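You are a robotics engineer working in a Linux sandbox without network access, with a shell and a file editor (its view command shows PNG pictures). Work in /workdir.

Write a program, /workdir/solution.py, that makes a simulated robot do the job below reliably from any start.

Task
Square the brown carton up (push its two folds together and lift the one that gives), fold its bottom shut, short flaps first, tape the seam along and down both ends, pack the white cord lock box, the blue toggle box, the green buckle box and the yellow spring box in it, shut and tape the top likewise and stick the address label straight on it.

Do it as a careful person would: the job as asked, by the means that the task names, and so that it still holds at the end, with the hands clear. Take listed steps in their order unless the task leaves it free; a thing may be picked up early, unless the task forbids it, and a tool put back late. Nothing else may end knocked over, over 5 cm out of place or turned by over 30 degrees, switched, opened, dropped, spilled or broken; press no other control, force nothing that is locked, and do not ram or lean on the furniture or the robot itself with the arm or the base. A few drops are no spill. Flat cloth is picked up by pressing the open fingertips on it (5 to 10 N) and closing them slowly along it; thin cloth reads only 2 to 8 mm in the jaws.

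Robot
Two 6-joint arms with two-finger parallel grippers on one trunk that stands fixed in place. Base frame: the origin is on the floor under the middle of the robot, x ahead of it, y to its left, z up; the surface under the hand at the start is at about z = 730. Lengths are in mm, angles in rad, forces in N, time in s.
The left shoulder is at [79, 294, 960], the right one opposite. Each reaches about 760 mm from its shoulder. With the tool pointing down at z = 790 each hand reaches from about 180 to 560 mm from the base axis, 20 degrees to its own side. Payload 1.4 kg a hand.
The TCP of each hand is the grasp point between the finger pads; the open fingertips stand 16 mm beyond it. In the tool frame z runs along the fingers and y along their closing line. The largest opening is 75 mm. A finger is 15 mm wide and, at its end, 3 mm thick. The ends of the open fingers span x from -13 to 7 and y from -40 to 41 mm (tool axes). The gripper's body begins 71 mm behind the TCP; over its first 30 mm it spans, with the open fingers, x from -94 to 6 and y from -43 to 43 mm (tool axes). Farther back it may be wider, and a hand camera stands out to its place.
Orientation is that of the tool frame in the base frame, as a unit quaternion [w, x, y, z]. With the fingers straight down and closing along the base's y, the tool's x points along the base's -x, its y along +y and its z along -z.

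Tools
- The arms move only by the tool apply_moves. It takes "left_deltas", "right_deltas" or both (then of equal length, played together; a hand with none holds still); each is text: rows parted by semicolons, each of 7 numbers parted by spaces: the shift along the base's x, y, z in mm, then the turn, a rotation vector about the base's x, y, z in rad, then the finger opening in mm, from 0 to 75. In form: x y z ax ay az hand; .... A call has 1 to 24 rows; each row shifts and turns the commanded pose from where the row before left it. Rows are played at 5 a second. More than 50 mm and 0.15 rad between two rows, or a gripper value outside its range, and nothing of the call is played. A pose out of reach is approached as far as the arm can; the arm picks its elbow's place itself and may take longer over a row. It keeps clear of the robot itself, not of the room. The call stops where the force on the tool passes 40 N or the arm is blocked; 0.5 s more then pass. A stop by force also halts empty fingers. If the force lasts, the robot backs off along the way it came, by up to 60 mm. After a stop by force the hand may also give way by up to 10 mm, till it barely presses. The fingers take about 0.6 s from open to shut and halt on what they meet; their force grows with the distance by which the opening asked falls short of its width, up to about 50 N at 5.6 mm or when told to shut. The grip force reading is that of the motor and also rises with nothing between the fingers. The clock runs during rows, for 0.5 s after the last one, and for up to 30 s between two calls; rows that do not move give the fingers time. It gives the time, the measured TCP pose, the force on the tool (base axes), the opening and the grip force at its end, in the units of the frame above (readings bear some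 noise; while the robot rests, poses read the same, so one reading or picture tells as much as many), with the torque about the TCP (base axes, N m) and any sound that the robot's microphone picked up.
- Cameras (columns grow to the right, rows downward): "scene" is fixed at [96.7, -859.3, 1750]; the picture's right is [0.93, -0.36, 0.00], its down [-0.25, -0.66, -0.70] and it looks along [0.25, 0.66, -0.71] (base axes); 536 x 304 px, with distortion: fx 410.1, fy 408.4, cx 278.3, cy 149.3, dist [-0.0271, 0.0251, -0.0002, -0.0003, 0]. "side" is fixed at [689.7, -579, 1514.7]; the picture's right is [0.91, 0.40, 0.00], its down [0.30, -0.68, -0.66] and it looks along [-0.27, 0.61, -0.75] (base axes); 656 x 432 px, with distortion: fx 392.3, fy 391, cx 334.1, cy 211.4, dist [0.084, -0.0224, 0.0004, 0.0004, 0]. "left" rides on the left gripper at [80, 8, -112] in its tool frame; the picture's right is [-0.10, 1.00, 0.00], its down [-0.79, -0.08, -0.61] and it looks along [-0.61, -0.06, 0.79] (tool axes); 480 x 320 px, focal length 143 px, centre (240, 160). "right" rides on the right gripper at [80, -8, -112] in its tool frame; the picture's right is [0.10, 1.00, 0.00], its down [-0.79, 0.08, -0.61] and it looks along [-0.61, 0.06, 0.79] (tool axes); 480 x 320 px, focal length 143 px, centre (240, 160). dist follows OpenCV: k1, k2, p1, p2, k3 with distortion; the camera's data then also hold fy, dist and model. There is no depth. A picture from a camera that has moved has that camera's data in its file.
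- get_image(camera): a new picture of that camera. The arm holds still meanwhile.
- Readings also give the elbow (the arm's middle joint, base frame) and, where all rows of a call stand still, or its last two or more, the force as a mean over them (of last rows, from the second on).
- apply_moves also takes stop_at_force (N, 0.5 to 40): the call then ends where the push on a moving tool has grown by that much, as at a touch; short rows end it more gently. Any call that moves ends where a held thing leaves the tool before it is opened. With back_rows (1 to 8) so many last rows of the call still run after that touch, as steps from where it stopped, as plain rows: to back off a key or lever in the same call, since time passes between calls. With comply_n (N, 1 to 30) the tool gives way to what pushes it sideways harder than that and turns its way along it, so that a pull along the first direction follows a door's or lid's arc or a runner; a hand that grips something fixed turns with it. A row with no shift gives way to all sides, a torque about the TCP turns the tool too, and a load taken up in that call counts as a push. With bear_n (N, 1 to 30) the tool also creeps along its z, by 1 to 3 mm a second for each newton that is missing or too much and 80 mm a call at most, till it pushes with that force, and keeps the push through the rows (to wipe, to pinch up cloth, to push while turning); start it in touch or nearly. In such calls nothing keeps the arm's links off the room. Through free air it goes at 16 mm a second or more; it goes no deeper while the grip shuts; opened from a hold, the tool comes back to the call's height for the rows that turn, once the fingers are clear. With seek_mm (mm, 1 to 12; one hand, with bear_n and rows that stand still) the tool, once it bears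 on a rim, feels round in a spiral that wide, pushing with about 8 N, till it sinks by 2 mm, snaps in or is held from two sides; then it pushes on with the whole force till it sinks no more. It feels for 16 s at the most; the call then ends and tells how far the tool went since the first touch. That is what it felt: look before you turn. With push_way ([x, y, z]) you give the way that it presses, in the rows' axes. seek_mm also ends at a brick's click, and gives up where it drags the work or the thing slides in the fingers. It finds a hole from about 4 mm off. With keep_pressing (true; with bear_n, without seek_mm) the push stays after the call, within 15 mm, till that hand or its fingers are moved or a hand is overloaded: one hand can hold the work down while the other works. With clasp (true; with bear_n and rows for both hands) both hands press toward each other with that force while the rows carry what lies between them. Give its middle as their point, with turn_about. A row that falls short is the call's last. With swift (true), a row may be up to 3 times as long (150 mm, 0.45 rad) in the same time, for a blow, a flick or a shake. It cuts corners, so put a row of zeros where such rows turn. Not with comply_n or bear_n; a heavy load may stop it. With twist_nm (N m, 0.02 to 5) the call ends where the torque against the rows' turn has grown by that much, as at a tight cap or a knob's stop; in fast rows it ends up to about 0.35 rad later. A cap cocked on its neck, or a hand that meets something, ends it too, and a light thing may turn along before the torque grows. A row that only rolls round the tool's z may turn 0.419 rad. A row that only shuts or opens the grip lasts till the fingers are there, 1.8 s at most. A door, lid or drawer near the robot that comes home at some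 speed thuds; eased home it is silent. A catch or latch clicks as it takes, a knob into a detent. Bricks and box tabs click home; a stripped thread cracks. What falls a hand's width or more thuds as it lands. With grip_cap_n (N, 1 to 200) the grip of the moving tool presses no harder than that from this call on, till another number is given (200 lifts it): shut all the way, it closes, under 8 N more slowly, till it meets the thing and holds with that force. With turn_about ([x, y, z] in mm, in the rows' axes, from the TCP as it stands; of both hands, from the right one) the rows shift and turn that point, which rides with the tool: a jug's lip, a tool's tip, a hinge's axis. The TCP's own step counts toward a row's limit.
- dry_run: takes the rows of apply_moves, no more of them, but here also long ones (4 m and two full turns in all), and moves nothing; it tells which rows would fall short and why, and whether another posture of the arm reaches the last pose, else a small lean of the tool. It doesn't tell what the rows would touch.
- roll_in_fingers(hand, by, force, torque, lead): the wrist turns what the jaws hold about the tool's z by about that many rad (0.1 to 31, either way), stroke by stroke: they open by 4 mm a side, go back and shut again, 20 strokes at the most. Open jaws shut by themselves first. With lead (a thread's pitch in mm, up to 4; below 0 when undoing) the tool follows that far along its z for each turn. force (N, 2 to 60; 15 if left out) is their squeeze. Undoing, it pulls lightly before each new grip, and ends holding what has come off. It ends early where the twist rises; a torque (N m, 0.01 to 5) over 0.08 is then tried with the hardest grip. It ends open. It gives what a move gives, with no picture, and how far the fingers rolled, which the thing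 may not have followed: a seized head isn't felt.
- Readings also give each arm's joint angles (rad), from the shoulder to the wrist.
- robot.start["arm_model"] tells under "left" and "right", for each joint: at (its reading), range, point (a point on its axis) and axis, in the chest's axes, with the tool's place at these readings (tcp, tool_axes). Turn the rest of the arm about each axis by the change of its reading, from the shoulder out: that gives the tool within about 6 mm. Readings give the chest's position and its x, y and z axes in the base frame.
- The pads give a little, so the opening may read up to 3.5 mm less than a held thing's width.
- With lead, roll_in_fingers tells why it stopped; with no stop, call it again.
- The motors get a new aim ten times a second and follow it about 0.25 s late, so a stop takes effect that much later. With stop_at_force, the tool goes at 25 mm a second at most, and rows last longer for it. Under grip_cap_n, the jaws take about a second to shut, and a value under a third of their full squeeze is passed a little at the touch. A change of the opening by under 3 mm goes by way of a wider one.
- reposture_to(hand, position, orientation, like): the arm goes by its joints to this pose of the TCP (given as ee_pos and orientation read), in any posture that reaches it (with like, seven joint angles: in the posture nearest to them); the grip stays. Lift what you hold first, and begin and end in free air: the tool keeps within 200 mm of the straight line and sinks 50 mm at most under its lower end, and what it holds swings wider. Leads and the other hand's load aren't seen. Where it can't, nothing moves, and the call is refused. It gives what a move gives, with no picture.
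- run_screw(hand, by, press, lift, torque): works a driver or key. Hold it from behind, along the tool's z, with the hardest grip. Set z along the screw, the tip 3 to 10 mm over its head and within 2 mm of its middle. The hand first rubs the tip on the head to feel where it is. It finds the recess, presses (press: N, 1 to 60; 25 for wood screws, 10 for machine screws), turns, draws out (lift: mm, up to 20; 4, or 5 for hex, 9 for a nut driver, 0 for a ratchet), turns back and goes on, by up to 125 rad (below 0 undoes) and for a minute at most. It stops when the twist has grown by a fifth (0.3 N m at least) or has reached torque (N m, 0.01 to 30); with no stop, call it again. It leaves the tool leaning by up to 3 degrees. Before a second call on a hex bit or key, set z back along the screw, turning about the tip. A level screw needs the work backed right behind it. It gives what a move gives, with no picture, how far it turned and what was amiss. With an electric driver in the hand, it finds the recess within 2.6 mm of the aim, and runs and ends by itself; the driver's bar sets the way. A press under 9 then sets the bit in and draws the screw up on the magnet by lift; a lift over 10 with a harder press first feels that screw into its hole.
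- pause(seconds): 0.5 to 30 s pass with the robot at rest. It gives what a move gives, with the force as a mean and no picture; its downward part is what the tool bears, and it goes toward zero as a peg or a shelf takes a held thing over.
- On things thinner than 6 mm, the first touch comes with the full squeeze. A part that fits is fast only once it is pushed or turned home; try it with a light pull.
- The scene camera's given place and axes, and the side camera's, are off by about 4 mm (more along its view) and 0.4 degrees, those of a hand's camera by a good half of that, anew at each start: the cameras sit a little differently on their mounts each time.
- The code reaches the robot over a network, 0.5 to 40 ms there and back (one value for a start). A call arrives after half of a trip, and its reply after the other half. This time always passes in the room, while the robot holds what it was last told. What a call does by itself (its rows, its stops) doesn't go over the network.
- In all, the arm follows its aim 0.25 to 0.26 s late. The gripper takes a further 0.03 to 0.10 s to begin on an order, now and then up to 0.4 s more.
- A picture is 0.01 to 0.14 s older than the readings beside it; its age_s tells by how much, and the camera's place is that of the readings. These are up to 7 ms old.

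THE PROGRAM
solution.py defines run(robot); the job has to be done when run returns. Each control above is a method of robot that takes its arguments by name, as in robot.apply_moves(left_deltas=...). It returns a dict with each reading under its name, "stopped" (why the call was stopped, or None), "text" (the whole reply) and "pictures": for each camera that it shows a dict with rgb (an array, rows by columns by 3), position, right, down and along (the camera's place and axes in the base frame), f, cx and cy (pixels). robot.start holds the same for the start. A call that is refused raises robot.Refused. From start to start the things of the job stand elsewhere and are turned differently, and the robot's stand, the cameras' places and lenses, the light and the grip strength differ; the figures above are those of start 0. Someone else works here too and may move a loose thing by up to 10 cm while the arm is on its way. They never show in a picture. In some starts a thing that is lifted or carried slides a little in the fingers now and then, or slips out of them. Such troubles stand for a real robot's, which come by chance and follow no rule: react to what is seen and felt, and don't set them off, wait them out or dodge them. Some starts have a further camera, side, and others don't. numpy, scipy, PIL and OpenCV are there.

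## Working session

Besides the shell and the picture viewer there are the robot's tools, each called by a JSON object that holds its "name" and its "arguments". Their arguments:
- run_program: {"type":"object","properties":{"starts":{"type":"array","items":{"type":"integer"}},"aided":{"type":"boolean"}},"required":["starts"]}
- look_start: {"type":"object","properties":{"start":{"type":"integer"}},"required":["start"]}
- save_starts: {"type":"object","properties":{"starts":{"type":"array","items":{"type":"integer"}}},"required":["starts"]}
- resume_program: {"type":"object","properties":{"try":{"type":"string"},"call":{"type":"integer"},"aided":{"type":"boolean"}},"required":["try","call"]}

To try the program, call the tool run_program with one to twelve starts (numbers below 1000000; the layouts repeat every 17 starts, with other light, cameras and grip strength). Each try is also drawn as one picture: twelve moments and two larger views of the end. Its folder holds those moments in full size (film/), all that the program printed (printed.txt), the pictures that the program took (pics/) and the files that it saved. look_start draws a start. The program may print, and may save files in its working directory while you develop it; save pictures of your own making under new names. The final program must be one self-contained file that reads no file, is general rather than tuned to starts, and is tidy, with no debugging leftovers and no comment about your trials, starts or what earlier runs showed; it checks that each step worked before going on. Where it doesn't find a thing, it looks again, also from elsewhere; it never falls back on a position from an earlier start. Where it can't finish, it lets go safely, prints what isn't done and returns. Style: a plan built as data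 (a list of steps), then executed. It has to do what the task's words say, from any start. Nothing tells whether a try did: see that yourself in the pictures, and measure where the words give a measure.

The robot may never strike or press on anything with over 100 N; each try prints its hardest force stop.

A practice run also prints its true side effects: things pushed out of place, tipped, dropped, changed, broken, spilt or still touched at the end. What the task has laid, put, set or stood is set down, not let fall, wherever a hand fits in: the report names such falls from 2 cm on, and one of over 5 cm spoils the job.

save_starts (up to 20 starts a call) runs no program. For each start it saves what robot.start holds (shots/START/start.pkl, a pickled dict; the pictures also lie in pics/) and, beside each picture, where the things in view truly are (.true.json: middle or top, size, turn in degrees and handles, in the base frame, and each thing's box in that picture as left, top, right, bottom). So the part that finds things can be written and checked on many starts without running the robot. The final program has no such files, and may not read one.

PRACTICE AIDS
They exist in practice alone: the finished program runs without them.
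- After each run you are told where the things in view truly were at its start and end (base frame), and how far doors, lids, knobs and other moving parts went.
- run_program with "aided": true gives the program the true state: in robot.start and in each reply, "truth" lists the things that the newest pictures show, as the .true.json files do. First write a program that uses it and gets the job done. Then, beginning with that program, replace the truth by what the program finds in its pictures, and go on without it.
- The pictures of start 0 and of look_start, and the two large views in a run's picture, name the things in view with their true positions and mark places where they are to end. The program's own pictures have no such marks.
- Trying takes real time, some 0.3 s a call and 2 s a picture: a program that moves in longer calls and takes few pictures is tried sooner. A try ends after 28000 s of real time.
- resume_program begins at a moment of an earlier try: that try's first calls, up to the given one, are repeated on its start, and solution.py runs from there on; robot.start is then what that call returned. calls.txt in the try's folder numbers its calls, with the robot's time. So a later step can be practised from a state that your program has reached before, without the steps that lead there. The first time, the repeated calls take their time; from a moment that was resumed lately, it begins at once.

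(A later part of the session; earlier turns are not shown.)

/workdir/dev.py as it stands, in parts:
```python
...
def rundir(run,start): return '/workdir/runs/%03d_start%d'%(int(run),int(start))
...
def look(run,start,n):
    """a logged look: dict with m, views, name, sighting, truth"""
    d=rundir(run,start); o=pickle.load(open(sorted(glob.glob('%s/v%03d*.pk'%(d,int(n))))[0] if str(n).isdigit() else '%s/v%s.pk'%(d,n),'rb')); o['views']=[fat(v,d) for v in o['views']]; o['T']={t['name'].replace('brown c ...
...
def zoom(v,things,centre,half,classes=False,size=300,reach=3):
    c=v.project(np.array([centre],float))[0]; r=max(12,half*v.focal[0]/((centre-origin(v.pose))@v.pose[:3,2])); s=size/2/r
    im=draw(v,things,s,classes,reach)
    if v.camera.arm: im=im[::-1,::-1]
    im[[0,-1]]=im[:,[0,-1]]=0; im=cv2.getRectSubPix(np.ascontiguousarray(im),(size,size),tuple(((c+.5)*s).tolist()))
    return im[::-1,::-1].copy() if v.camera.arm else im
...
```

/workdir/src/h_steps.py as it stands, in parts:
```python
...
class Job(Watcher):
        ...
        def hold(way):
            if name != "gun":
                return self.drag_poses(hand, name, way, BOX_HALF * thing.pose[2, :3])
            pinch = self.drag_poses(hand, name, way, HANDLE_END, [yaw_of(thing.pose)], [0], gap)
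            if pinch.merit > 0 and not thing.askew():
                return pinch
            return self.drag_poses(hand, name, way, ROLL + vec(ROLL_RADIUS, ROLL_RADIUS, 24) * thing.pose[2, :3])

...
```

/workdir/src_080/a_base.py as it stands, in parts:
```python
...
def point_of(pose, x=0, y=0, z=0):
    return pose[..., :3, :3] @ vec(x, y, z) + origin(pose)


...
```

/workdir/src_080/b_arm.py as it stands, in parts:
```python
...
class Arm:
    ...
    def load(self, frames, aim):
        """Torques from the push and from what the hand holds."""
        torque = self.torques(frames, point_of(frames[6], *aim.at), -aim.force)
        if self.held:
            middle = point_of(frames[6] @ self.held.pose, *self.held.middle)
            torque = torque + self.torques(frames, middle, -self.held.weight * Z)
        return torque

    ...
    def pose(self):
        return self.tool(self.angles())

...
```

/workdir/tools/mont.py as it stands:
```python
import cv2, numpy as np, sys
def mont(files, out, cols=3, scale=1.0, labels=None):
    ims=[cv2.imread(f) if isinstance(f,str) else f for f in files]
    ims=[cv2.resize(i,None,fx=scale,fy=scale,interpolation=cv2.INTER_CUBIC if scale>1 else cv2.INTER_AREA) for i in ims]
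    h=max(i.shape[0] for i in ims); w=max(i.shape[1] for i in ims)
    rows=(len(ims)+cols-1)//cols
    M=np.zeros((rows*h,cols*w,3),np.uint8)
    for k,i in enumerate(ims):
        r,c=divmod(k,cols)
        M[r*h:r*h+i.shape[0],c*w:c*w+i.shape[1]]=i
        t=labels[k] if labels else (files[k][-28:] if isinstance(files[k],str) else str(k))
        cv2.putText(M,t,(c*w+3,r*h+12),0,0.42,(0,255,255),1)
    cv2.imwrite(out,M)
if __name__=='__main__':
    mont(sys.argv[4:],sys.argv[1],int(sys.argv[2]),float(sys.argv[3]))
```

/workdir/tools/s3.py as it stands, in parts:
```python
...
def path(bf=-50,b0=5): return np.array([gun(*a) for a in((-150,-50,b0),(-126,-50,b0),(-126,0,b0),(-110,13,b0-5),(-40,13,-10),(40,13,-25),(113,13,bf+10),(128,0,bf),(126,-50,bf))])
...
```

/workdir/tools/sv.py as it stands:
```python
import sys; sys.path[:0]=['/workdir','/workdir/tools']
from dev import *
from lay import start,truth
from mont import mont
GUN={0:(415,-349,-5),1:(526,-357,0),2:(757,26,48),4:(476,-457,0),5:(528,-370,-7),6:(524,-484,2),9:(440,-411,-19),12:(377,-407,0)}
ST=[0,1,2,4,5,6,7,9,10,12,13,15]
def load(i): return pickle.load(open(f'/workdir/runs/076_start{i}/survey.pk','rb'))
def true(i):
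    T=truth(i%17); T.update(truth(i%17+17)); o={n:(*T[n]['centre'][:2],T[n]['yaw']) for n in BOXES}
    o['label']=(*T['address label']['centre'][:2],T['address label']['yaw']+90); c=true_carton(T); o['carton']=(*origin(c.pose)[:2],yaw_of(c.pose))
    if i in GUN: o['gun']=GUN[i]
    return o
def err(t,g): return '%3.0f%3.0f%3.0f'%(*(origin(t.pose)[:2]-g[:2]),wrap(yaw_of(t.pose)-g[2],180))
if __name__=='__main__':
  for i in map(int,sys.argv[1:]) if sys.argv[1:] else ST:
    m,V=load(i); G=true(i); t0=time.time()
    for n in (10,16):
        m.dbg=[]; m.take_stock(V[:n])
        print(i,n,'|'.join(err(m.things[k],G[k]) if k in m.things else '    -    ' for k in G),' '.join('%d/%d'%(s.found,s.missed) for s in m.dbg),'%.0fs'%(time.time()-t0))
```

```bash
cd /workdir && cat src/c_things.py
```

```text
# ---------------------------------------------------------------------------
# The things of the job, as the program knows them
# ---------------------------------------------------------------------------

TABLE = 730
TABLE_HALF, TABLE_EDGE = (355, 528), 25
ROBOT_BODY = [block((-80, -425, 820), (182, 425, 893)), block((-68, -33, 893), (-2, 33, 1700)),
              block((-25, -75, 0), (125, 75, 820))]

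CARD, CARTON_WEIGHT = 3.5, 1
HALF_LENGTH, HALF_WIDTH = 110, 75           # inside the carton
LONG_HINGE, SHORT_HINGE = 45.5, 42          # creases, from the carton's middle
FLAP = 76
END, TOP = HALF_LENGTH + CARD, LONG_HINGE + CARD / 2
SHORT_SIDES, LONG_SIDES = (0, 2), (1, 3)    # side k of the carton faces 90 k degrees
NEAR, FAR = LONG_SIDES
FOLDED = 35                                 # a flap that rests beyond this has been creased

FACES = np.concatenate([turn("x", vec(0, 90, -90, 180)), turn("y", vec(90, -90))])    # turns that bring each up
BOX_HALF, BOX_WEIGHT = vec(47.5, 25, 18), 0.8
BOXES = ("white cord lock box", "blue toggle box", "green buckle box", "yellow spring box")

ROLLER, ROLLER_RADIUS = vec(141, -51, 0), 12.5
ROLL, ROLL_RADIUS = vec(36, 8, 0), 54
HANDLE_END = vec(-128, -18, -9)
LABEL_HALF, LABEL_THIRD, FEEDER_HEIGHT = vec(57, 38, 0.3), 38, 75

# Colours as logarithms of red / green, blue / green and of the brightness against the table's.
PALETTE = {"table": (-0.18, 0.14, -0.1), "card": (0.18, -0.3, -0.2), "tape": (0.34, -0.62, -0.15),
           "red": (0.85, -0.1, -0.7), "yellow": (0.08, -0.62, 0.2), "green": (-0.32, -0.24, 0),
           "blue": (-0.34, 0.27, 0), "white": (0, -0.02, 0.5), "grey": (0.01, -0.04, -0.1),
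           "dark": (-0.04, 0.04, -0.65), "floor": (0.35, -0.04, -0.4)}
CARTON_COLOURS = ("card", "tape")
NOT_TABLE = tuple(colour for colour in PALETTE if colour not in ("table", "blue"))


class Thing:
    """A rigid thing, described in its own frame.

    shape: cuboids to keep clear of. core: cuboids that are surely solid. balls: its bulk when carried.
    patches: (colours, cuboids) whose outlines show in a picture. marks: (colours, points) by which it
    is searched for. falls: the ways in which it may come to lie once it is shaken, as by a fall.
    """

    def __init__(self, pose, shape, balls=(), weight=0, middle=(0, 0, 0), patches=(), marks=(), core=(), falls=()):
        self.pose, self.shape, self.core, self.patches, self.own_marks = pose, shape, core, patches, marks
        self.balls, self.weight, self.middle = np.array(balls, float), weight, vec(*middle)
        self.falls, self.shaken = falls, False

    def looks(self):
        return [(colours, [(self.pose @ pose, half) for pose, half in blocks])
                for colours, blocks in self.patches]

    def marks(self):
        """Those that show from above."""
        eye, core = origin(self.pose) + 900 * Z, self.solid().blocks()
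        for colours, points in self.own_marks:
            rays = carry(self.pose, points) - eye
            yield colours, eye + rays[free_length(eye, unit(rays), core) > norm(rays, axis=1) - 6]

    def solid(self):
        return Thing(self.pose, self.core)

    def spread(self):
        """How far each of the values of varied may go."""
        return vec(40, 40, 0, 0, 0, 0.3) + self.shaken * vec(0, 0, 6, 0.12, 0.12, 0)

    def varied(self, values):
        middle = origin(self.pose)
        return self.at(moved(twist(values) @ moved(self.pose, -middle), middle))

    def variants(self):
        """Other states in which the thing may be found."""
        return []

    def attitudes(self):
        """Other ways in which the thing may be found lying."""
        return [self.at(spot(*origin(self.pose)[:2], TABLE, 0) @ fall) for fall in self.falls if self.shaken]

    def settled(self):
        """The thing as it would lie at rest on the table."""
        fall = max(self.falls or [moved(self.pose, -TABLE * Z)], key=lambda fall: fall[2, :3] @ self.pose[2, :3])
        pose = turn("z", yaw_of(self.pose @ inv(fall))) @ fall
        return self.at(moved(pose, np.r_[origin(self.pose - pose)[:2], TABLE]), shaken=False)

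    def askew(self):
        return tilt_of(self.pose) > 4

    def tidied(self):
        """The same thing, described in the usual one of the ways that its symmetry allows."""
        return self

    def blocks(self):
        return [(self.pose @ pose, half) for pose, half in self.shape]

    def points(self, spacing=30):
        """Points spread through the thing."""
        grids = [combinations(*(np.linspace(-h, h, int(2 * h / spacing) + 2) for h in half))
                 for _, half in self.blocks()]
        return np.vstack([carry(pose, np.transpose(grid)) for (pose, _), grid in zip(self.blocks(), grids)])

    def feet(self):
        """The points that have to be over the table."""
        points = self.points()
        return points[points[:, 2] < points[:, 2].min() + 15]

    def at(self, pose, **changes):
        """A copy that stands elsewhere."""
        twin = copy.copy(self)
        vars(twin).update(changes, pose=pose)
        return twin


class Carton(Thing):
    """x runs along the seam and z along the creases between the walls.

    skew is 0 when it is square and -90 when it lies flat. flaps[0] are the four
    flaps at the +z end and flaps[1] the others, each 0 when straight and 90 when shut.
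    ends names these two ends, and taped tells down which walls their tape runs.
    middle is that of its contents.
    """

    def __init__(self, pose, skew):
        super().__init__(pose, [], weight=CARTON_WEIGHT)
        self.skew, self.flaps, self.ends = skew, np.zeros((2, 4)), ("top", "bottom")
        self.taped = np.zeros((2, 4), bool)

    def wall(self, side):
        """Frame in the middle of a wall, x pointing outward."""
        facing, lean = self.pose @ turn("z", 180 * (side // 2)), turn("z", -self.skew)
        if side in SHORT_SIDES:
            return facing @ shift(HALF_LENGTH) @ lean @ shift(CARD / 2)
        return facing @ shift(*point_of(lean, y=HALF_WIDTH)) @ turn("z", 90) @ shift(CARD / 2)

    def flap(self, side, angle, end=0):
        """Frame in the middle of a flap's crease: z along the flap, x out of its outer face."""
        height = SHORT_HINGE if side in SHORT_SIDES else LONG_HINGE
        return self.wall(side) @ turn("x", 180 * end) @ shift(z=height) @ turn("y", -angle)

    def blocks(self):
        plates = []
        for side in range(4):
            short = side in SHORT_SIDES
            wide, high = (HALF_WIDTH, SHORT_HINGE) if short else (HALF_LENGTH, LONG_HINGE)
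            plates.append((self.wall(side), vec(CARD / 2, wide, high)))
            for end in np.flatnonzero(~np.isnan(self.flaps[:, side])):
                plates.append((self.flap(side, self.flaps[end, side], end) @ shift(z=FLAP / 2),
                               vec(CARD / 2, wide - (3.5 if short else 2), FLAP / 2)))
        return plates

    def looks(self):
        return [(CARTON_COLOURS, self.blocks())]

    def marks(self):
        corners = np.transpose(combinations((0,), (-0.9, 0.9), (-0.8, 0.8)))
        return [(CARTON_COLOURS, np.vstack([carry(pose, corners * half) for pose, half in self.blocks()]))]

    def lies(self):
        return abs(self.pose[2, 2]) < 0.5

    def balance_point(self):
        poses, halves = map(np.array, zip(*self.blocks()))
        own, contents = np.average(origin(poses), 0, halves.prod(1)), point_of(self.pose, *self.middle)
        return contents + (own - contents) * CARTON_WEIGHT / self.weight

    def feet(self):
        feet = super().feet()
        if self.lies():
            return np.vstack([(feet + feet.mean(0)) / 2, point_of(self.wall(3), y=HALF_LENGTH + 10)])
        return 0.8 * feet + 0.2 * feet.mean(0)

    def upper_end(self):
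        return None if self.lies() else self.ends[0]

    def spread(self):
        skew, flap = (0, 0) if self.skew < -87 else (15, 3) if self.lies() else (3, 10)
        return np.r_[super().spread(), skew, flap * (self.flaps[0] < 85)]

    def varied(self, values):
        twin = super().varied(values).folded(dict(enumerate(self.flaps[0] + values[7:])))
        skew = self.skew + values[6]
        return twin.opened(skew + 90) if self.lies() else twin.at(twin.pose, skew=skew)

    def variants(self):
        if self.lies():
            return [self.opened(angle) for angle in (2, 22, 45, 70, 90, 110) if self.flaps.max() < FOLDED]
        groups = [(NEAR,), (FAR,), LONG_SIDES] + [(side,) for side in SHORT_SIDES if self.flaps[0, FAR] < FOLDED]
        return [self.folded(dict.fromkeys(sides, angle)) for sides in groups for angle in (0, 26, 53, 90)
                if abs(angle - self.flaps[0, sides]).min() > 15 and not self.taped[0].any()]

    def attitudes(self):
        return [rested(self.at(self.pose @ turn("x", tumble))).tidied() for tumble in (-90, 90) if self.skew > -30]

    def settled(self):
        face = FACES[(FACES[:, 2, :3] @ self.pose[2, :3]).argmax()]
        return rested(self.at(spot(*origin(self.pose), yaw_of(self.pose @ inv(face))) @ face, shaken=False))

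    def folded(self, changes):
        """A copy with some of the upper flaps at other angles, or left out (nan)."""
        flaps = self.flaps.copy()
        for side, angle in changes.items():
            flaps[0, side] = angle
        return self.at(self.pose, flaps=flaps)

    def folding(self, side):
        """The carton with all the space that a flap sweeps as it is shut, and a little more."""
        own = self.at(np.eye(4))
        swept = [block((-10, -HALF_LENGTH - 4, 0), (10, HALF_LENGTH + 4, FLAP + 6), own.flap(side, angle))
                 for angle in (20, 40, 60, 80)]
        return Thing(self.pose, own.blocks() + swept)

    def shut(self):
        return self.folded(dict.fromkeys(range(4), 90))

    def opened(self, angle):
        """A copy, lying on wall 3 as this one does, with the short walls raised to an angle."""
        twin = self.at(self.pose, skew=angle - 90)
        return twin.at(self.wall(3) @ inv(twin.wall(3)) @ twin.pose)

    def tidied(self):
        """The same carton, described so that z does not point down nor x to the right."""
        if self.pose[2, 2] < -0.5:
            flipped = np.ix_((1, 0), (0, 3, 2, 1))
            return self.at(self.pose @ turn("x", 180), skew=-self.skew, ends=self.ends[::-1],
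                           flaps=self.flaps[flipped], taped=self.taped[flipped]).tidied()
        if self.pose[2, 2] > 0.5 and self.pose[1, 0] < 0:
            return self.at(self.pose @ turn("z", 180), middle=self.middle * vec(-1, -1, 1),
                           flaps=np.roll(self.flaps, 2, 1), taped=np.roll(self.taped, 2, 1))
        return self


def rested(thing, above=0):
    """The thing lowered or raised till it stands on the table."""
    lowest = min(origin(pose)[2] - abs(pose[2, :3]) @ half for pose, half in thing.blocks())
    return thing.at(moved(thing.pose, (TABLE + above - lowest) * Z))


def levelled(thing, **changes):
    """The thing as it would lie upright on the table, under where it is."""
    return rested(thing.at(spot(*origin(thing.pose), yaw_of(thing.pose)), **changes))


class Box(Thing):
    def attitudes(self):
        """After a fall it is known by its outline alone: either broad face may be up."""
        return [box.at(box.pose, patches=self.patches[:1]) for box in super().attitudes()]


def make_flat_carton():
    return rested(Carton(turn("x", 90), 0).opened(2))


def make_box(colour):
    shape, sticker = [block(-BOX_HALF, BOX_HALF)], [block((-39, -18, 17.5), (39, 18, 18))]
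    patches = [((colour, "white", "grey"), shape)]
    marks = [((colour,), ring(43, 21, 18)), ((colour, "white"), ring(28, 10, 18))]
    if colour == "white":
        marks.append((("table",), ring(70, 48, 18)))
    else:
        patches.append((("white",), sticker))
        marks.append(((colour,), np.transpose(combinations((-47, 47), (-16, 0, 16), (0, 18)))))
    balls = [[x, y, 0, 19] for x in (-32, -11, 11, 32) for y in (-9, 9)]
    falls = [shift(z=abs(way[2, :3]) @ BOX_HALF) @ way for way in FACES[[0, 1, 4]]]
    return rested(Box(np.eye(4), shape, balls, BOX_WEIGHT, (0, 0, 0), patches, marks, padded(shape, -2), falls))


def make_gun():
    """x runs from the handle to the head, z is up when it lies on the table."""
    handle = block((-154, -28, -15), (-26, -9, 15))
    shape = [block((-155, -29, -17), (-20, -5, 17)), block((-20, -48, -29), (92, 64, 29)),
             block((80, -65, -29), (155, -15, 29))]
    balls = ([[x, -17, 0, 19] for x in (-140, -115, -90, -65, -40)]
             + [[*(ROLL + 28 * heading(a)), 33] for a in range(0, 360, 60)]
             + [[x, y, z, 16] for x, y in ((100, -35), (122, -36), (140, -50)) for z in (-14, 14)])
    red = ("red", "floor")
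    tape = (disc(ROLL, ROLL_RADIUS, -24, 24) + disc(ROLLER, ROLLER_RADIUS, -24, 24)[::2]
            + [block((0, -0.5, -24), (100, 0.5, 24), spot(84, 32.7, 0, -62.8))])
    patches = [(red, [handle]), (CARTON_COLOURS, tape)] + [(red, disc(ROLL, 38.2, z, z + 1)) for z in (23, -24)]
    core = disc(ROLL, ROLL_RADIUS - 3, -22, 22, 45) + [
        block((-40, -36, -30), (60, 24, -28)), block((0, -40, -30), (110, 0, -28), spot(58, 24, 0, -37))]
    falls = [shift(z=z) @ turn("y", pitch) @ turn("x", roll)
             for z, pitch, roll in ((29, 0, 0), (46, -7, 90), (49, -22, -90), (58, 0, -90), (27, -4, 180))]
    circle = np.array([heading(a) for a in range(0, 360, 30)])
    marks = [(red, ring(50, 0, 4) + vec(-93, -18, 0)), (("white", "grey", "dark"), ring(35, 20, -30) + vec(10, -6, 0))]
    marks += [(colours, ROLL + radius * circle + z * Z)
              for colours, radius in ((red, 25), (CARTON_COLOURS, 46)) for z in (18, -18)]
    return rested(Thing(np.eye(4), shape, balls, 4.5, (22, 0, 0), patches, marks, core, falls))


def make_label():
    """The label as it lies on the feeder, from which it sticks out toward -x."""
    shape = [block(-LABEL_HALF, LABEL_HALF)]
    balls = [[x, y, 0, 8] for x in (-50, -25, 0, 25, 50) for y in (-32, 0, 32)]
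    rim = ring(72, 49, 0, 7)
    return Thing(shift(z=TABLE + FEEDER_HEIGHT), shape, balls, patches=[(("white",), shape)],
                 marks=[(("white",), ring(50, 31, 0)), (("dark",), rim[rim[:, 0] > -10])])


def make_laid_label(pose, rise=0):
    """The label on the carton. The third by which it is held rises at some angle."""
    shape = [block(LABEL_HALF * vec(-1 / 3, -1, -1), LABEL_HALF),
             block(LABEL_HALF * vec(-2 / 3, -1, -1), LABEL_HALF * vec(0, 1, 1), shift(-LABEL_THIRD / 2) @ turn("y", rise))]
    return Thing(pose, [], patches=[(("white", "grey"), shape)], marks=[(("white", "grey"), ring(50, 31, 0))])


def make_feeder(label_pose):
    return Thing(label_pose, [block((-32, -58, -FEEDER_HEIGHT), (84, 58, -1))])


def make_stand():
    """The instruction card; the frame is on the table under the middle of its lower edge."""
    card = [block((0, -210, 0), (2, 210, 304), turn("y", 30))]
    face, around = carry(turn("y", 30), np.transpose(combinations((0,), range(-195, 196, 65), (20, 70, 150)))), \
        ring(30, 235, 0, 7)
    return Thing(shift(z=TABLE), [block((0, -212, 0), (195, 212, 6)), block((-4, -212, 0), (20, 212, 312), turn("y", 30))],
                 patches=[(("white", "grey"), card)],
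                 marks=[(("white", "grey", "card", "tape"), face), (("table",), around[around[:, 0] < 30])])


def make_table():
    """The frame is in the middle of the top, x pointing to its far edge."""
    x, y = TABLE_HALF
    return Thing(shift(z=TABLE), [block((-x, -y, -40), (x, y, 0))],
                 patches=[(("table", "blue"), [block((-x, -y, -TABLE_EDGE), (x, y, 0))])],
                 marks=[(("table",), ring(x - 35, y - 35, 0, 12)), (NOT_TABLE, ring(x + 35, y + 35, 0, 12))])


def make_room(table_pose):
    """The walls behind and left of the table, and the sideboard on its right."""
    x, y = TABLE_HALF
    return Thing(table_pose, [block((-1000, y + 20, -700), (x, y + 300, 900)),
                              block((x, -y, -700), (x + 300, y, 900)),
                              block((200 - x, -y - 400, -700), (x, -y - 30, 320))])
```

```bash
cd /workdir && tools/lh 80 24 935 975; cat tools/lv.py; ls runs/080_start24/v9[4-7]*; python tools/lv.py 130 80:24:957labl 80:24:973stus
```

```text
#935 sc 133/4 ls 430,-65/128 sk-2 err [-4 3 0] -0.0 sk-2 fl[90 90 100 90]
#935 tape [4 4 6 6 6 6 6 6 6 6]
== 24 stick the address label on #935 1625s
#935 see label 61/1 ls 606,-333/36 err [-1 1 0] 0.4
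#940 confirm label 77/9 lrs 606,-332/35 err [-1 2 0] -0.8
#952 cc 124/5 lrs 430,-67/127 sk-2 err [-3 1 0] -0.4 sk-2 fl[90 90 100 90]
#957 laid label 6/24 lrs 398,-69/120 err [-21 36 -21] -3.7 tilt 56
#973 sc 197/22 lrs 430,-64/127 sk-2 err [-3 4 0] -0.1 sk-2 fl[90 90 100 90]
#973 see stuck 118/2 lrs 439,-124/123 err [-3 4 -1] 0.4 tilt 3
#973 TROUBLE stick the address label on: not yet as it should be
"""lv.py half [c] run:start:look ... -> the views of logged looks with the fitted outline"""
import sys; sys.path[:0]=['/workdir','/workdir/tools']
from dev import *
from mont import mont
ims=[]; L=[]; last=[None]*3; C='c' in sys.argv; RE='r' in sys.argv
for a in sys.argv[2+C+RE:]:
    p=a.split(':'); cams=(p+['lrs'])[3]; p=[x or l for x,l in zip(p,last)]; last=p
    o=look(*p); t=getattr(o['sighting'],'thing',None) or o['m'].things['carton']
    if RE:
        m=o['m']; n=o['name']
        if n in SMALL_THINGS: m.things[n]=SMALL_THINGS[n].at(m.things[n].pose)
        x=m.sighting(n,m.things[n],o['views']); t=x.thing; print(a,x[1:])
    for v in o['views']:
        v.scr=o['m'].screens((o['name'],'feeder'*(o['name']=='label')))
        if v.file[4] in cams:
            for c in range(1+C): ims.append(zoom(v,[t],origin(t.pose),float(sys.argv[1]),c,330)); L.append(p[1]+':'+v.file)
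mont(ims,'/workdir/v/m.png',4,1.0,L)
runs/080_start24/v940labc.pk
runs/080_start24/v952carc.pk
runs/080_start24/v957labl.pk
runs/080_start24/v973cars.pk
runs/080_start24/v973stus.pk
```

View /workdir/v/m.png

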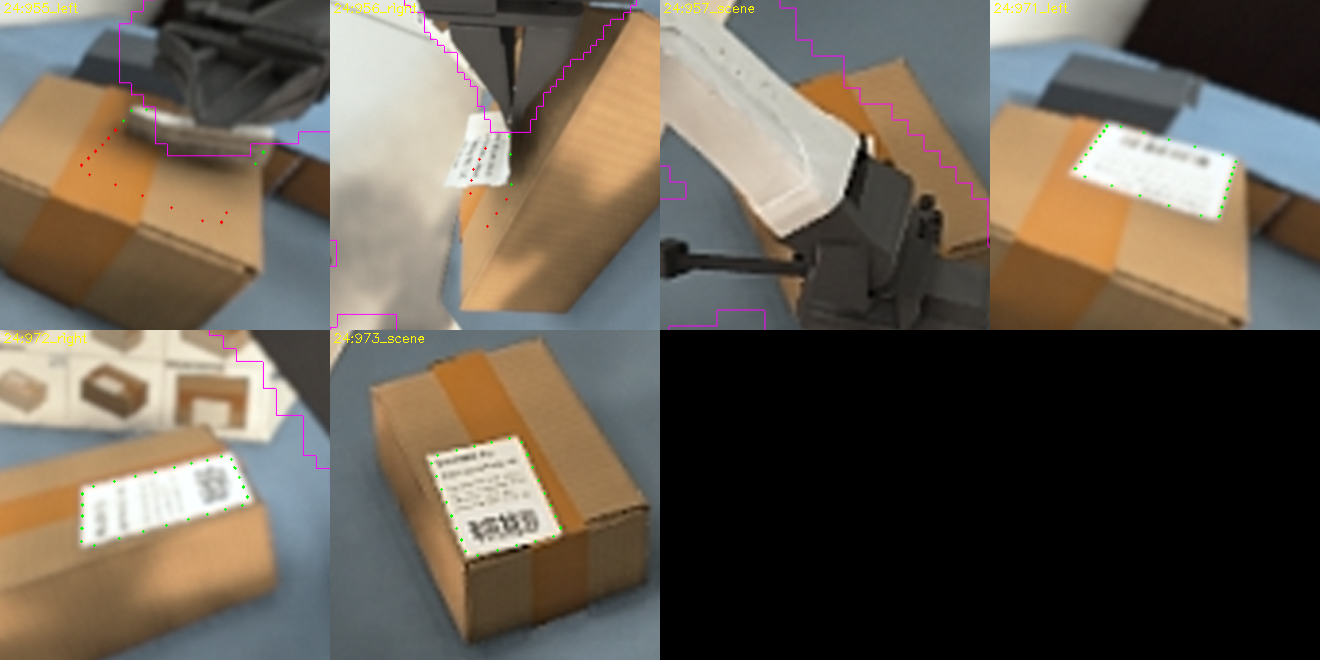

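```bash
cd /workdir && cat > /tmp/a.py <<'E'
import sys; sys.path[:0]=['/workdir','/workdir/tools']
from dev import *
for s in (17,20,22,24,25,29,30,31):
    d=rundir(80,s); n0=pickle.load(open(d+'/step24.pk','rb'))['n']
    for f in sorted(glob.glob(d+'/v*.pk'),key=lambda f:int(''.join(c for c in os.path.basename(f) if c.isdigit()))):
        n=int(''.join(c for c in os.path.basename(f) if c.isdigit()))
        if n<n0: continue
        o=pickle.load(open(f,'rb')); m=o['m']
        hs=[h for h in HANDS if m.arms[h].held and m.arms[h].held.name=='label']
        if not hs: continue
        a=m.arms[hs[0]]; P=a.pose()
        T=[t for t in o['truth'] if 'label' in t['name'] and 'feeder' not in t['name']]
        (hold,press,goal),pl=m.label_hold
        print(s,os.path.basename(f),hs[0],'lean %.0f first %.0f'%(np.degrees(np.arccos(-P[2,2])),np.degrees(np.arccos(-hold.poses[1][2,2]))),'tipz %.0f'%(point_of(P,z=TIP)[2]-730-94.5),[(t['name'],point_of(inv(P),*t['centre']).round(),round(t['centre'][2]-730-94.5),t['tilt']) for t in T])
E
python /tmp/a.py
```

```text
17 v1137carc.pk right lean 62 first 68 tipz 80 [('address label', array([ -4., -12.,  60.]), 48, 42)]
17 v1142labl.pk right lean 63 first 68 tipz 11 [('address label', array([-3., 17., 56.]), 8, 0)]
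20 v889carc.pk right lean 62 first 68 tipz 77 [('address label', array([ -7., -11.,  55.]), 50, 42)]
20 v894labl.pk right lean 63 first 68 tipz 10 [('address label', array([-8., 17., 52.]), 8, 0)]
22 v1080carc.pk right lean 62 first 68 tipz 77 [('address label', array([-10., -10.,  51.]), 52, 42)]
22 v1085labl.pk right lean 63 first 68 tipz 9 [('address label', array([-8., 19., 49.]), 12, 7)]
22 v1092labl.pk right lean 62 first 68 tipz 9 [('address label', array([-9., 20., 49.]), 12, 6)]
24 v952carc.pk right lean 62 first 68 tipz 73 [('address label', array([ -3., -26.,  28.]), 44, 89)]
24 v957labl.pk right lean 64 first 68 tipz 9 [('address label', array([-3., 15., 18.]), 22, 56)]
25 v832carc.pk left lean 62 first 68 tipz 78 [('address label', array([-14.,   9.,  54.]), 52, 41)]
25 v837labl.pk left lean 63 first 68 tipz 10 [('address label', array([-12., -20.,  50.]), 12, 5)]
29 v868carc.pk right lean 62 first 60 tipz 75 [('address label', array([-12., -10.,  51.]), 50, 41)]
29 v873labl.pk right lean 63 first 60 tipz 8 [('address label', array([-12.,  18.,  49.]), 10, 0)]
30 v899carc.pk right lean 62 first 60 tipz 77 [('address label', array([ -2., -11.,  48.]), 52, 42)]
30 v904labl.pk right lean 63 first 60 tipz 8 [('address label', array([-2., 17., 46.]), 10, 2)]
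31 v1160carc.pk right lean 62 first 68 tipz 75 [('address label', array([-5., -9., 53.]), 50, 41)]
```

```bash
cd /workdir && sed -n '/^ *9[345][0-9] /p' runs/080_start24/calls.txt | cut -c1-150 | sed -n 6,26p; cat > /tmp/a.py <<'E'
import sys; sys.path[:0]=['/workdir','/workdir/tools']
from dev import *
from mont import mont
ims=[];L=[]
for s,n in ((24,'940labc'),(24,'952carc'),(20,'889carc')):
    o=look(80,s,n); m=o['m']; c=point_of(m.arms['right'].pose(),z=50)
    for v in o['views']: ims.append(zoom(v,[],c,120,0,330)); L.append('%d %s'%(s,v.file))
    print(o['T'].get('address label'),o['T'].get('label feeder'))
mont(ims,'/workdir/v/m.png',3,1.0,L)
E
python /tmp/a.py
```

```text
935 1625.2 s get_image
936 1630.5 s apply_moves
937 1631.6 s pause
938 1631.6 s get_image
939 1631.6 s get_image
940 1631.6 s get_image
941 1634.0 s apply_moves
942 1634.9 s apply_moves
943 1635.8 s apply_moves
944 1636.7 s apply_moves
945 1638.2 s apply_moves
946 1641.4 s apply_moves
947 1646.2 s apply_moves
948 1649.2 s apply_moves
949 1650.2 s pause
950 1650.2 s get_image
951 1650.2 s get_image
952 1650.2 s get_image
953 1653.8 s apply_moves
954 1654.9 s pause
955 1654.9 s get_image
{'name': 'address label', 'centre': [607.0, -334.0, 805.0], 'size': [76.0, 114.0, 0.0], 'yaw': -54.0, 'tilt': 0, 'foot_top_z': [804.0, 806.0]} {'name': 'label feeder', 'centre': [628.0, -319.0, 767.0], 'size': [120.0, 118.0, 75.0], 'yaw': -54.0, 'tilt': 0, 'foot_top_z': [730.0, 805.0]}
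{'name': 'address label', 'centre': [416.0, -105.0, 869.0], 'size': [76.0, 114.0, 0.0], 'yaw': 34.0, 'tilt': 89, 'foot_top_z': [825.0, 914.0]} None
{'name': 'address label', 'centre': [409.0, 67.0, 874.0], 'size': [76.0, 114.0, 0.0], 'yaw': -1.0, 'tilt': 42, 'foot_top_z': [839.0, 910.0]} None
```

View /workdir/v/m.png

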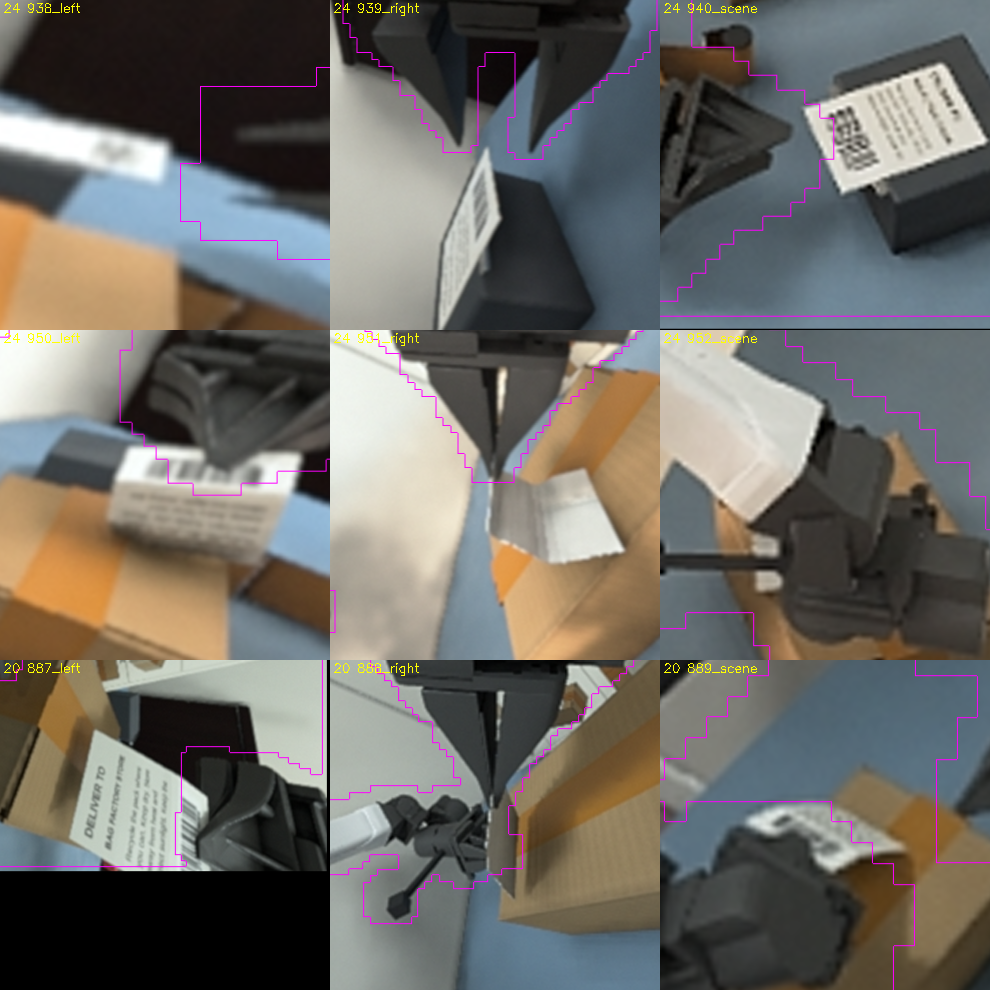

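```bash
cd /workdir && cat tools/why.py tools/fs.py tools/fake.py tools/all.sh; tools/lh 80 26 785 830; OMP_NUM_THREADS=1 timeout 200 python tools/why.py 80:26:24 | head -20
```

```text
import sys; sys.path[:0]=['/workdir','/workdir/tools']
from fs import *
bp=Fake.best_place
def best(m,places,needs,least=0):
    t=time.time(); r=bp(m,places,needs,least); print('\n  search',sys._getframe(1).f_code.co_name,len(m.ignored),least,r and (P(r),[round(c.merit) for c in needs(r)]),'%.0fs'%(time.time()-t),end=''); return r
Fake.best_place=best
a=list(map(int,sys.argv[1].split(':')))
if len(a)==3: m=state(*a)
else:
    m=pickle.load(open('/tmp/f%d_%d.pk'%tuple(a),'rb'))
    class R: Refused=ZeroDivisionError
    m.robot=R
S.TRIES=1; perform(m,PLAN[a[-1]])
"""fs.py run:start:step[:last] ... : dry run from a logged state"""
import sys; sys.path[:0]=['/workdir','/workdir/tools']
from fake import *
def state(r,s,k):
    m=pickle.load(open('%s/step%02d.pk'%(rundir(r,s),int(k)),'rb'))['m']; m.__class__=Fake
    class R: Refused=ZeroDivisionError
    m.robot=R
    for n in SMALL_THINGS:
        if n in m.things: m.things[n]=SMALL_THINGS[n].at(m.things[n].pose)
    return m
if __name__=='__main__':
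  S.TRIES=2
  for a in sys.argv[1:]:
    r,s,k,*l=map(int,a.split(':')); m=state(r,s,k); t0=time.time(); print(a,end=':')
    for k in range(k,l[0]+1 if l else len(PLAN)):
        print(' [%d]'%k,end='')
        if not perform(m,PLAN[k]): print('FAILED',k); break
    print(' cpu %.0f'%(time.time()-t0),flush=True)
"""dry test of the job's logic with an ideal robot and ideal sight: fake.py layouts..."""
import sys; sys.path[:0]=['/workdir','/workdir/tools']
import dev; from dev import *
from lay import start,truth
from sv import true,load,ST
def send(m,commands,**o):
    for h,rows in commands.items():
        a=m.arms[h]; a.command=rows[-1][0]; a.reading=a.settings(a.aim)[0]; g=rows[-1].gap
        m.reply[h+'_finger_gap']=g or getattr(m,'width',30)*(not m.reply[h+'_finger_gap']<15)
    m.rows=getattr(m,'rows',0)+len(rows)+2.5
GUNS={3:(480,-380,0),8:(420,-380,0),11:(470,-340,0),14:(570,-340,0),16:(470,-370,0),15:(150,-560,-45)}
def layout(i):
    f='/tmp/lay%d.pk'%i
    if not os.path.exists(f):
        if i in ST: m,V=load(i); m.take_stock(V[:10]); m.take_stock(V)
        else:
            class R: start=start(i)
            m=Watcher(R); V=m.first_look(); m.take_stock(V)
        G=true(i); G.setdefault('gun',GUNS.get(i))
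        for n,t in SMALL_THINGS.items():
            if n not in m.things: print('guess',i,n); g=G[n]; m.record(n,t.at(spot(g[0],g[1],t.pose[2,3],g[2] if n in('gun','label') else wrap(g[2],180))))
        pickle.dump({n:t.pose for n,t in m.things.items()},open(f,'wb'))
    return pickle.load(open(f,'rb'))
P=lambda t:'%d,%d/%d'%(*origin(t.pose)[:2],yaw_of(t.pose))
class Fake(Job):
    send=send; track=lambda *a:Sighting(None,0,0,9); anchor=wait=peek=see_held=has_moved=views_of=lambda *a:0; tape_shows=lambda m:True
    def see(m,n): return m.things[n]
    confirm=see
    def survey(m):
        K={**SMALL_THINGS,'carton':make_flat_carton(),'table':make_table(),'stand':make_stand()}
        for n,p in m.lay.items():
            if n in K: m.record(n,K[n].at(p))
    def put(m,h,pose):
        t=m.arms[h].held
        if pose is not t.rest: print(' %s>%s'%(t.name[:3],P(t.at(pose))),end='')
        super().put(h,pose)
    def pick(m,n,c): m.width=HANDLING[n].sizes[abs(c.poses[1][:3,1]@m.things[n].pose[:3,:3]).argmax()]; super().pick(n,c)
    def drag(m,n,way,c): print(' drag-%s>%s'%(n[:3],P(way[-1])),end=''); super().drag(n,way,c)
    def clasp(m,n,way,c): print(' >%s'%P(way[-1]),end=''); super().clasp(n,way,c)
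    def reach(m,*c):
        if min(x.merit for x in c)<3: print(' (merit %.0f)'%min(x.merit for x in c),end='')
        super().reach(*c)
def make(i):
    class R: start=start(i); Refused=ZeroDivisionError
    m=Fake(R); m.lay=layout(i); return m
if __name__=='__main__':
    S.TRIES=2
    for i in map(int,sys.argv[1:]):
        m=make(i); t0=time.time(); print('LAYOUT',i,end=':')
        for k in range(len(PLAN)):
            t1=time.time(); print('' if k%5 else ' [%d]'%k,end=''); r=m.robot; m.robot=None; m.views={}; pickle.dump(m,open('/tmp/f%d_%d.pk'%(i,k),'wb')); m.robot=r
            if not perform(m,PLAN[k]): print('FAILED',k); break
            if time.time()-t1>10: print(' {%d: %.0fs}'%(k,time.time()-t1),end='')
        print(' cpu %.0f sim %.0f'%(time.time()-t0,getattr(m,'rows',0)/5),flush=True)
#!/bin/bash
# dry run of the given layouts, two at a time
export OMP_NUM_THREADS=1; cd /workdir
echo ${@:-$(seq 0 16)} | tr ' ' '\n' | xargs -P2 -I{} sh -c 'timeout ${T:-200} python -u tools/fake.py {} > /tmp/fake{}.txt 2>&1'
for i in ${@:-$(seq 0 16)}; do cut -c1-900 /tmp/fake$i.txt | tail -6; done
#786 sc 155/7 lrs 430,60/99 sk-1 err [-3 4 0] -0.1 sk-2 fl[90 90 100 90]
#786 clasp 430,60/94 [30, 30]
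#792 cc 156/15 lrs 431,60/98 sk-1 err [-3 4 0] -0.4 sk-2 fl[90 90 100 90]
#799 sc 157/13 lrs 433,62/90 sk-1 err [-2 4 0] -0.1 sk-2 fl[90 90 100 90]
#799 TROUBLE stick the address label on: the carton does not get to its place
#808 sc 196/2 lrs 433,60/90 sk-1 err [-2 3 0] 0.2 sk-2 fl[90 90 100 90]
#808 TROUBLE stick the address label on: the carton does not get to its place
#817 sc 197/2 lrs 433,60/90 sk-1 err [-2 3 0] 0.1 sk-2 fl[90 90 100 90]
#817 TROUBLE stick the address label on: the carton does not get to its place
 !! 822 right hand out of reach, approached as far as the arm can: row 7 (row 7: the arm would meet the robot's body; short by 11.0 mm and 0.0 rad)
#827 sc 222/4 lrs 432,61/90 sk-1 err [-3 3 0] 0.0 sk-2 fl[90 90 100 90]
#827 clasp 400,15/90 [30, 30]

  search search 0 9.0 None 1s
  search search 5 9.0 None 1s
  search search 0 0 None 8s
  search search 5 0 None 6s
  search search 0 0 None 19s
  search search 5 0 ('430,60/102', [30, 26]) 1s
  search relocate 0 0 ('360,-435/35', [28]) 0s gun>360,-435/35 >430,60/102
  search search 0 9.0 None 1s
  search search 5 9.0 None 1s
  search search 0 0 None 7s
  search search 5 0 None 6s
  search search 0 0 ('430,59/96', [30, 30]) 0s >430,59/96
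  search search 0 9.0 None 1s
  search search 5 9.0 None 1s
  search search 0 0 None 6s
  search search 5 0 None 6s
  search search 0 0 ('430,60/93', [30, 30]) 0s
  search search 0 9.0 None 1s
  search search 5 9.0 None 1s
```

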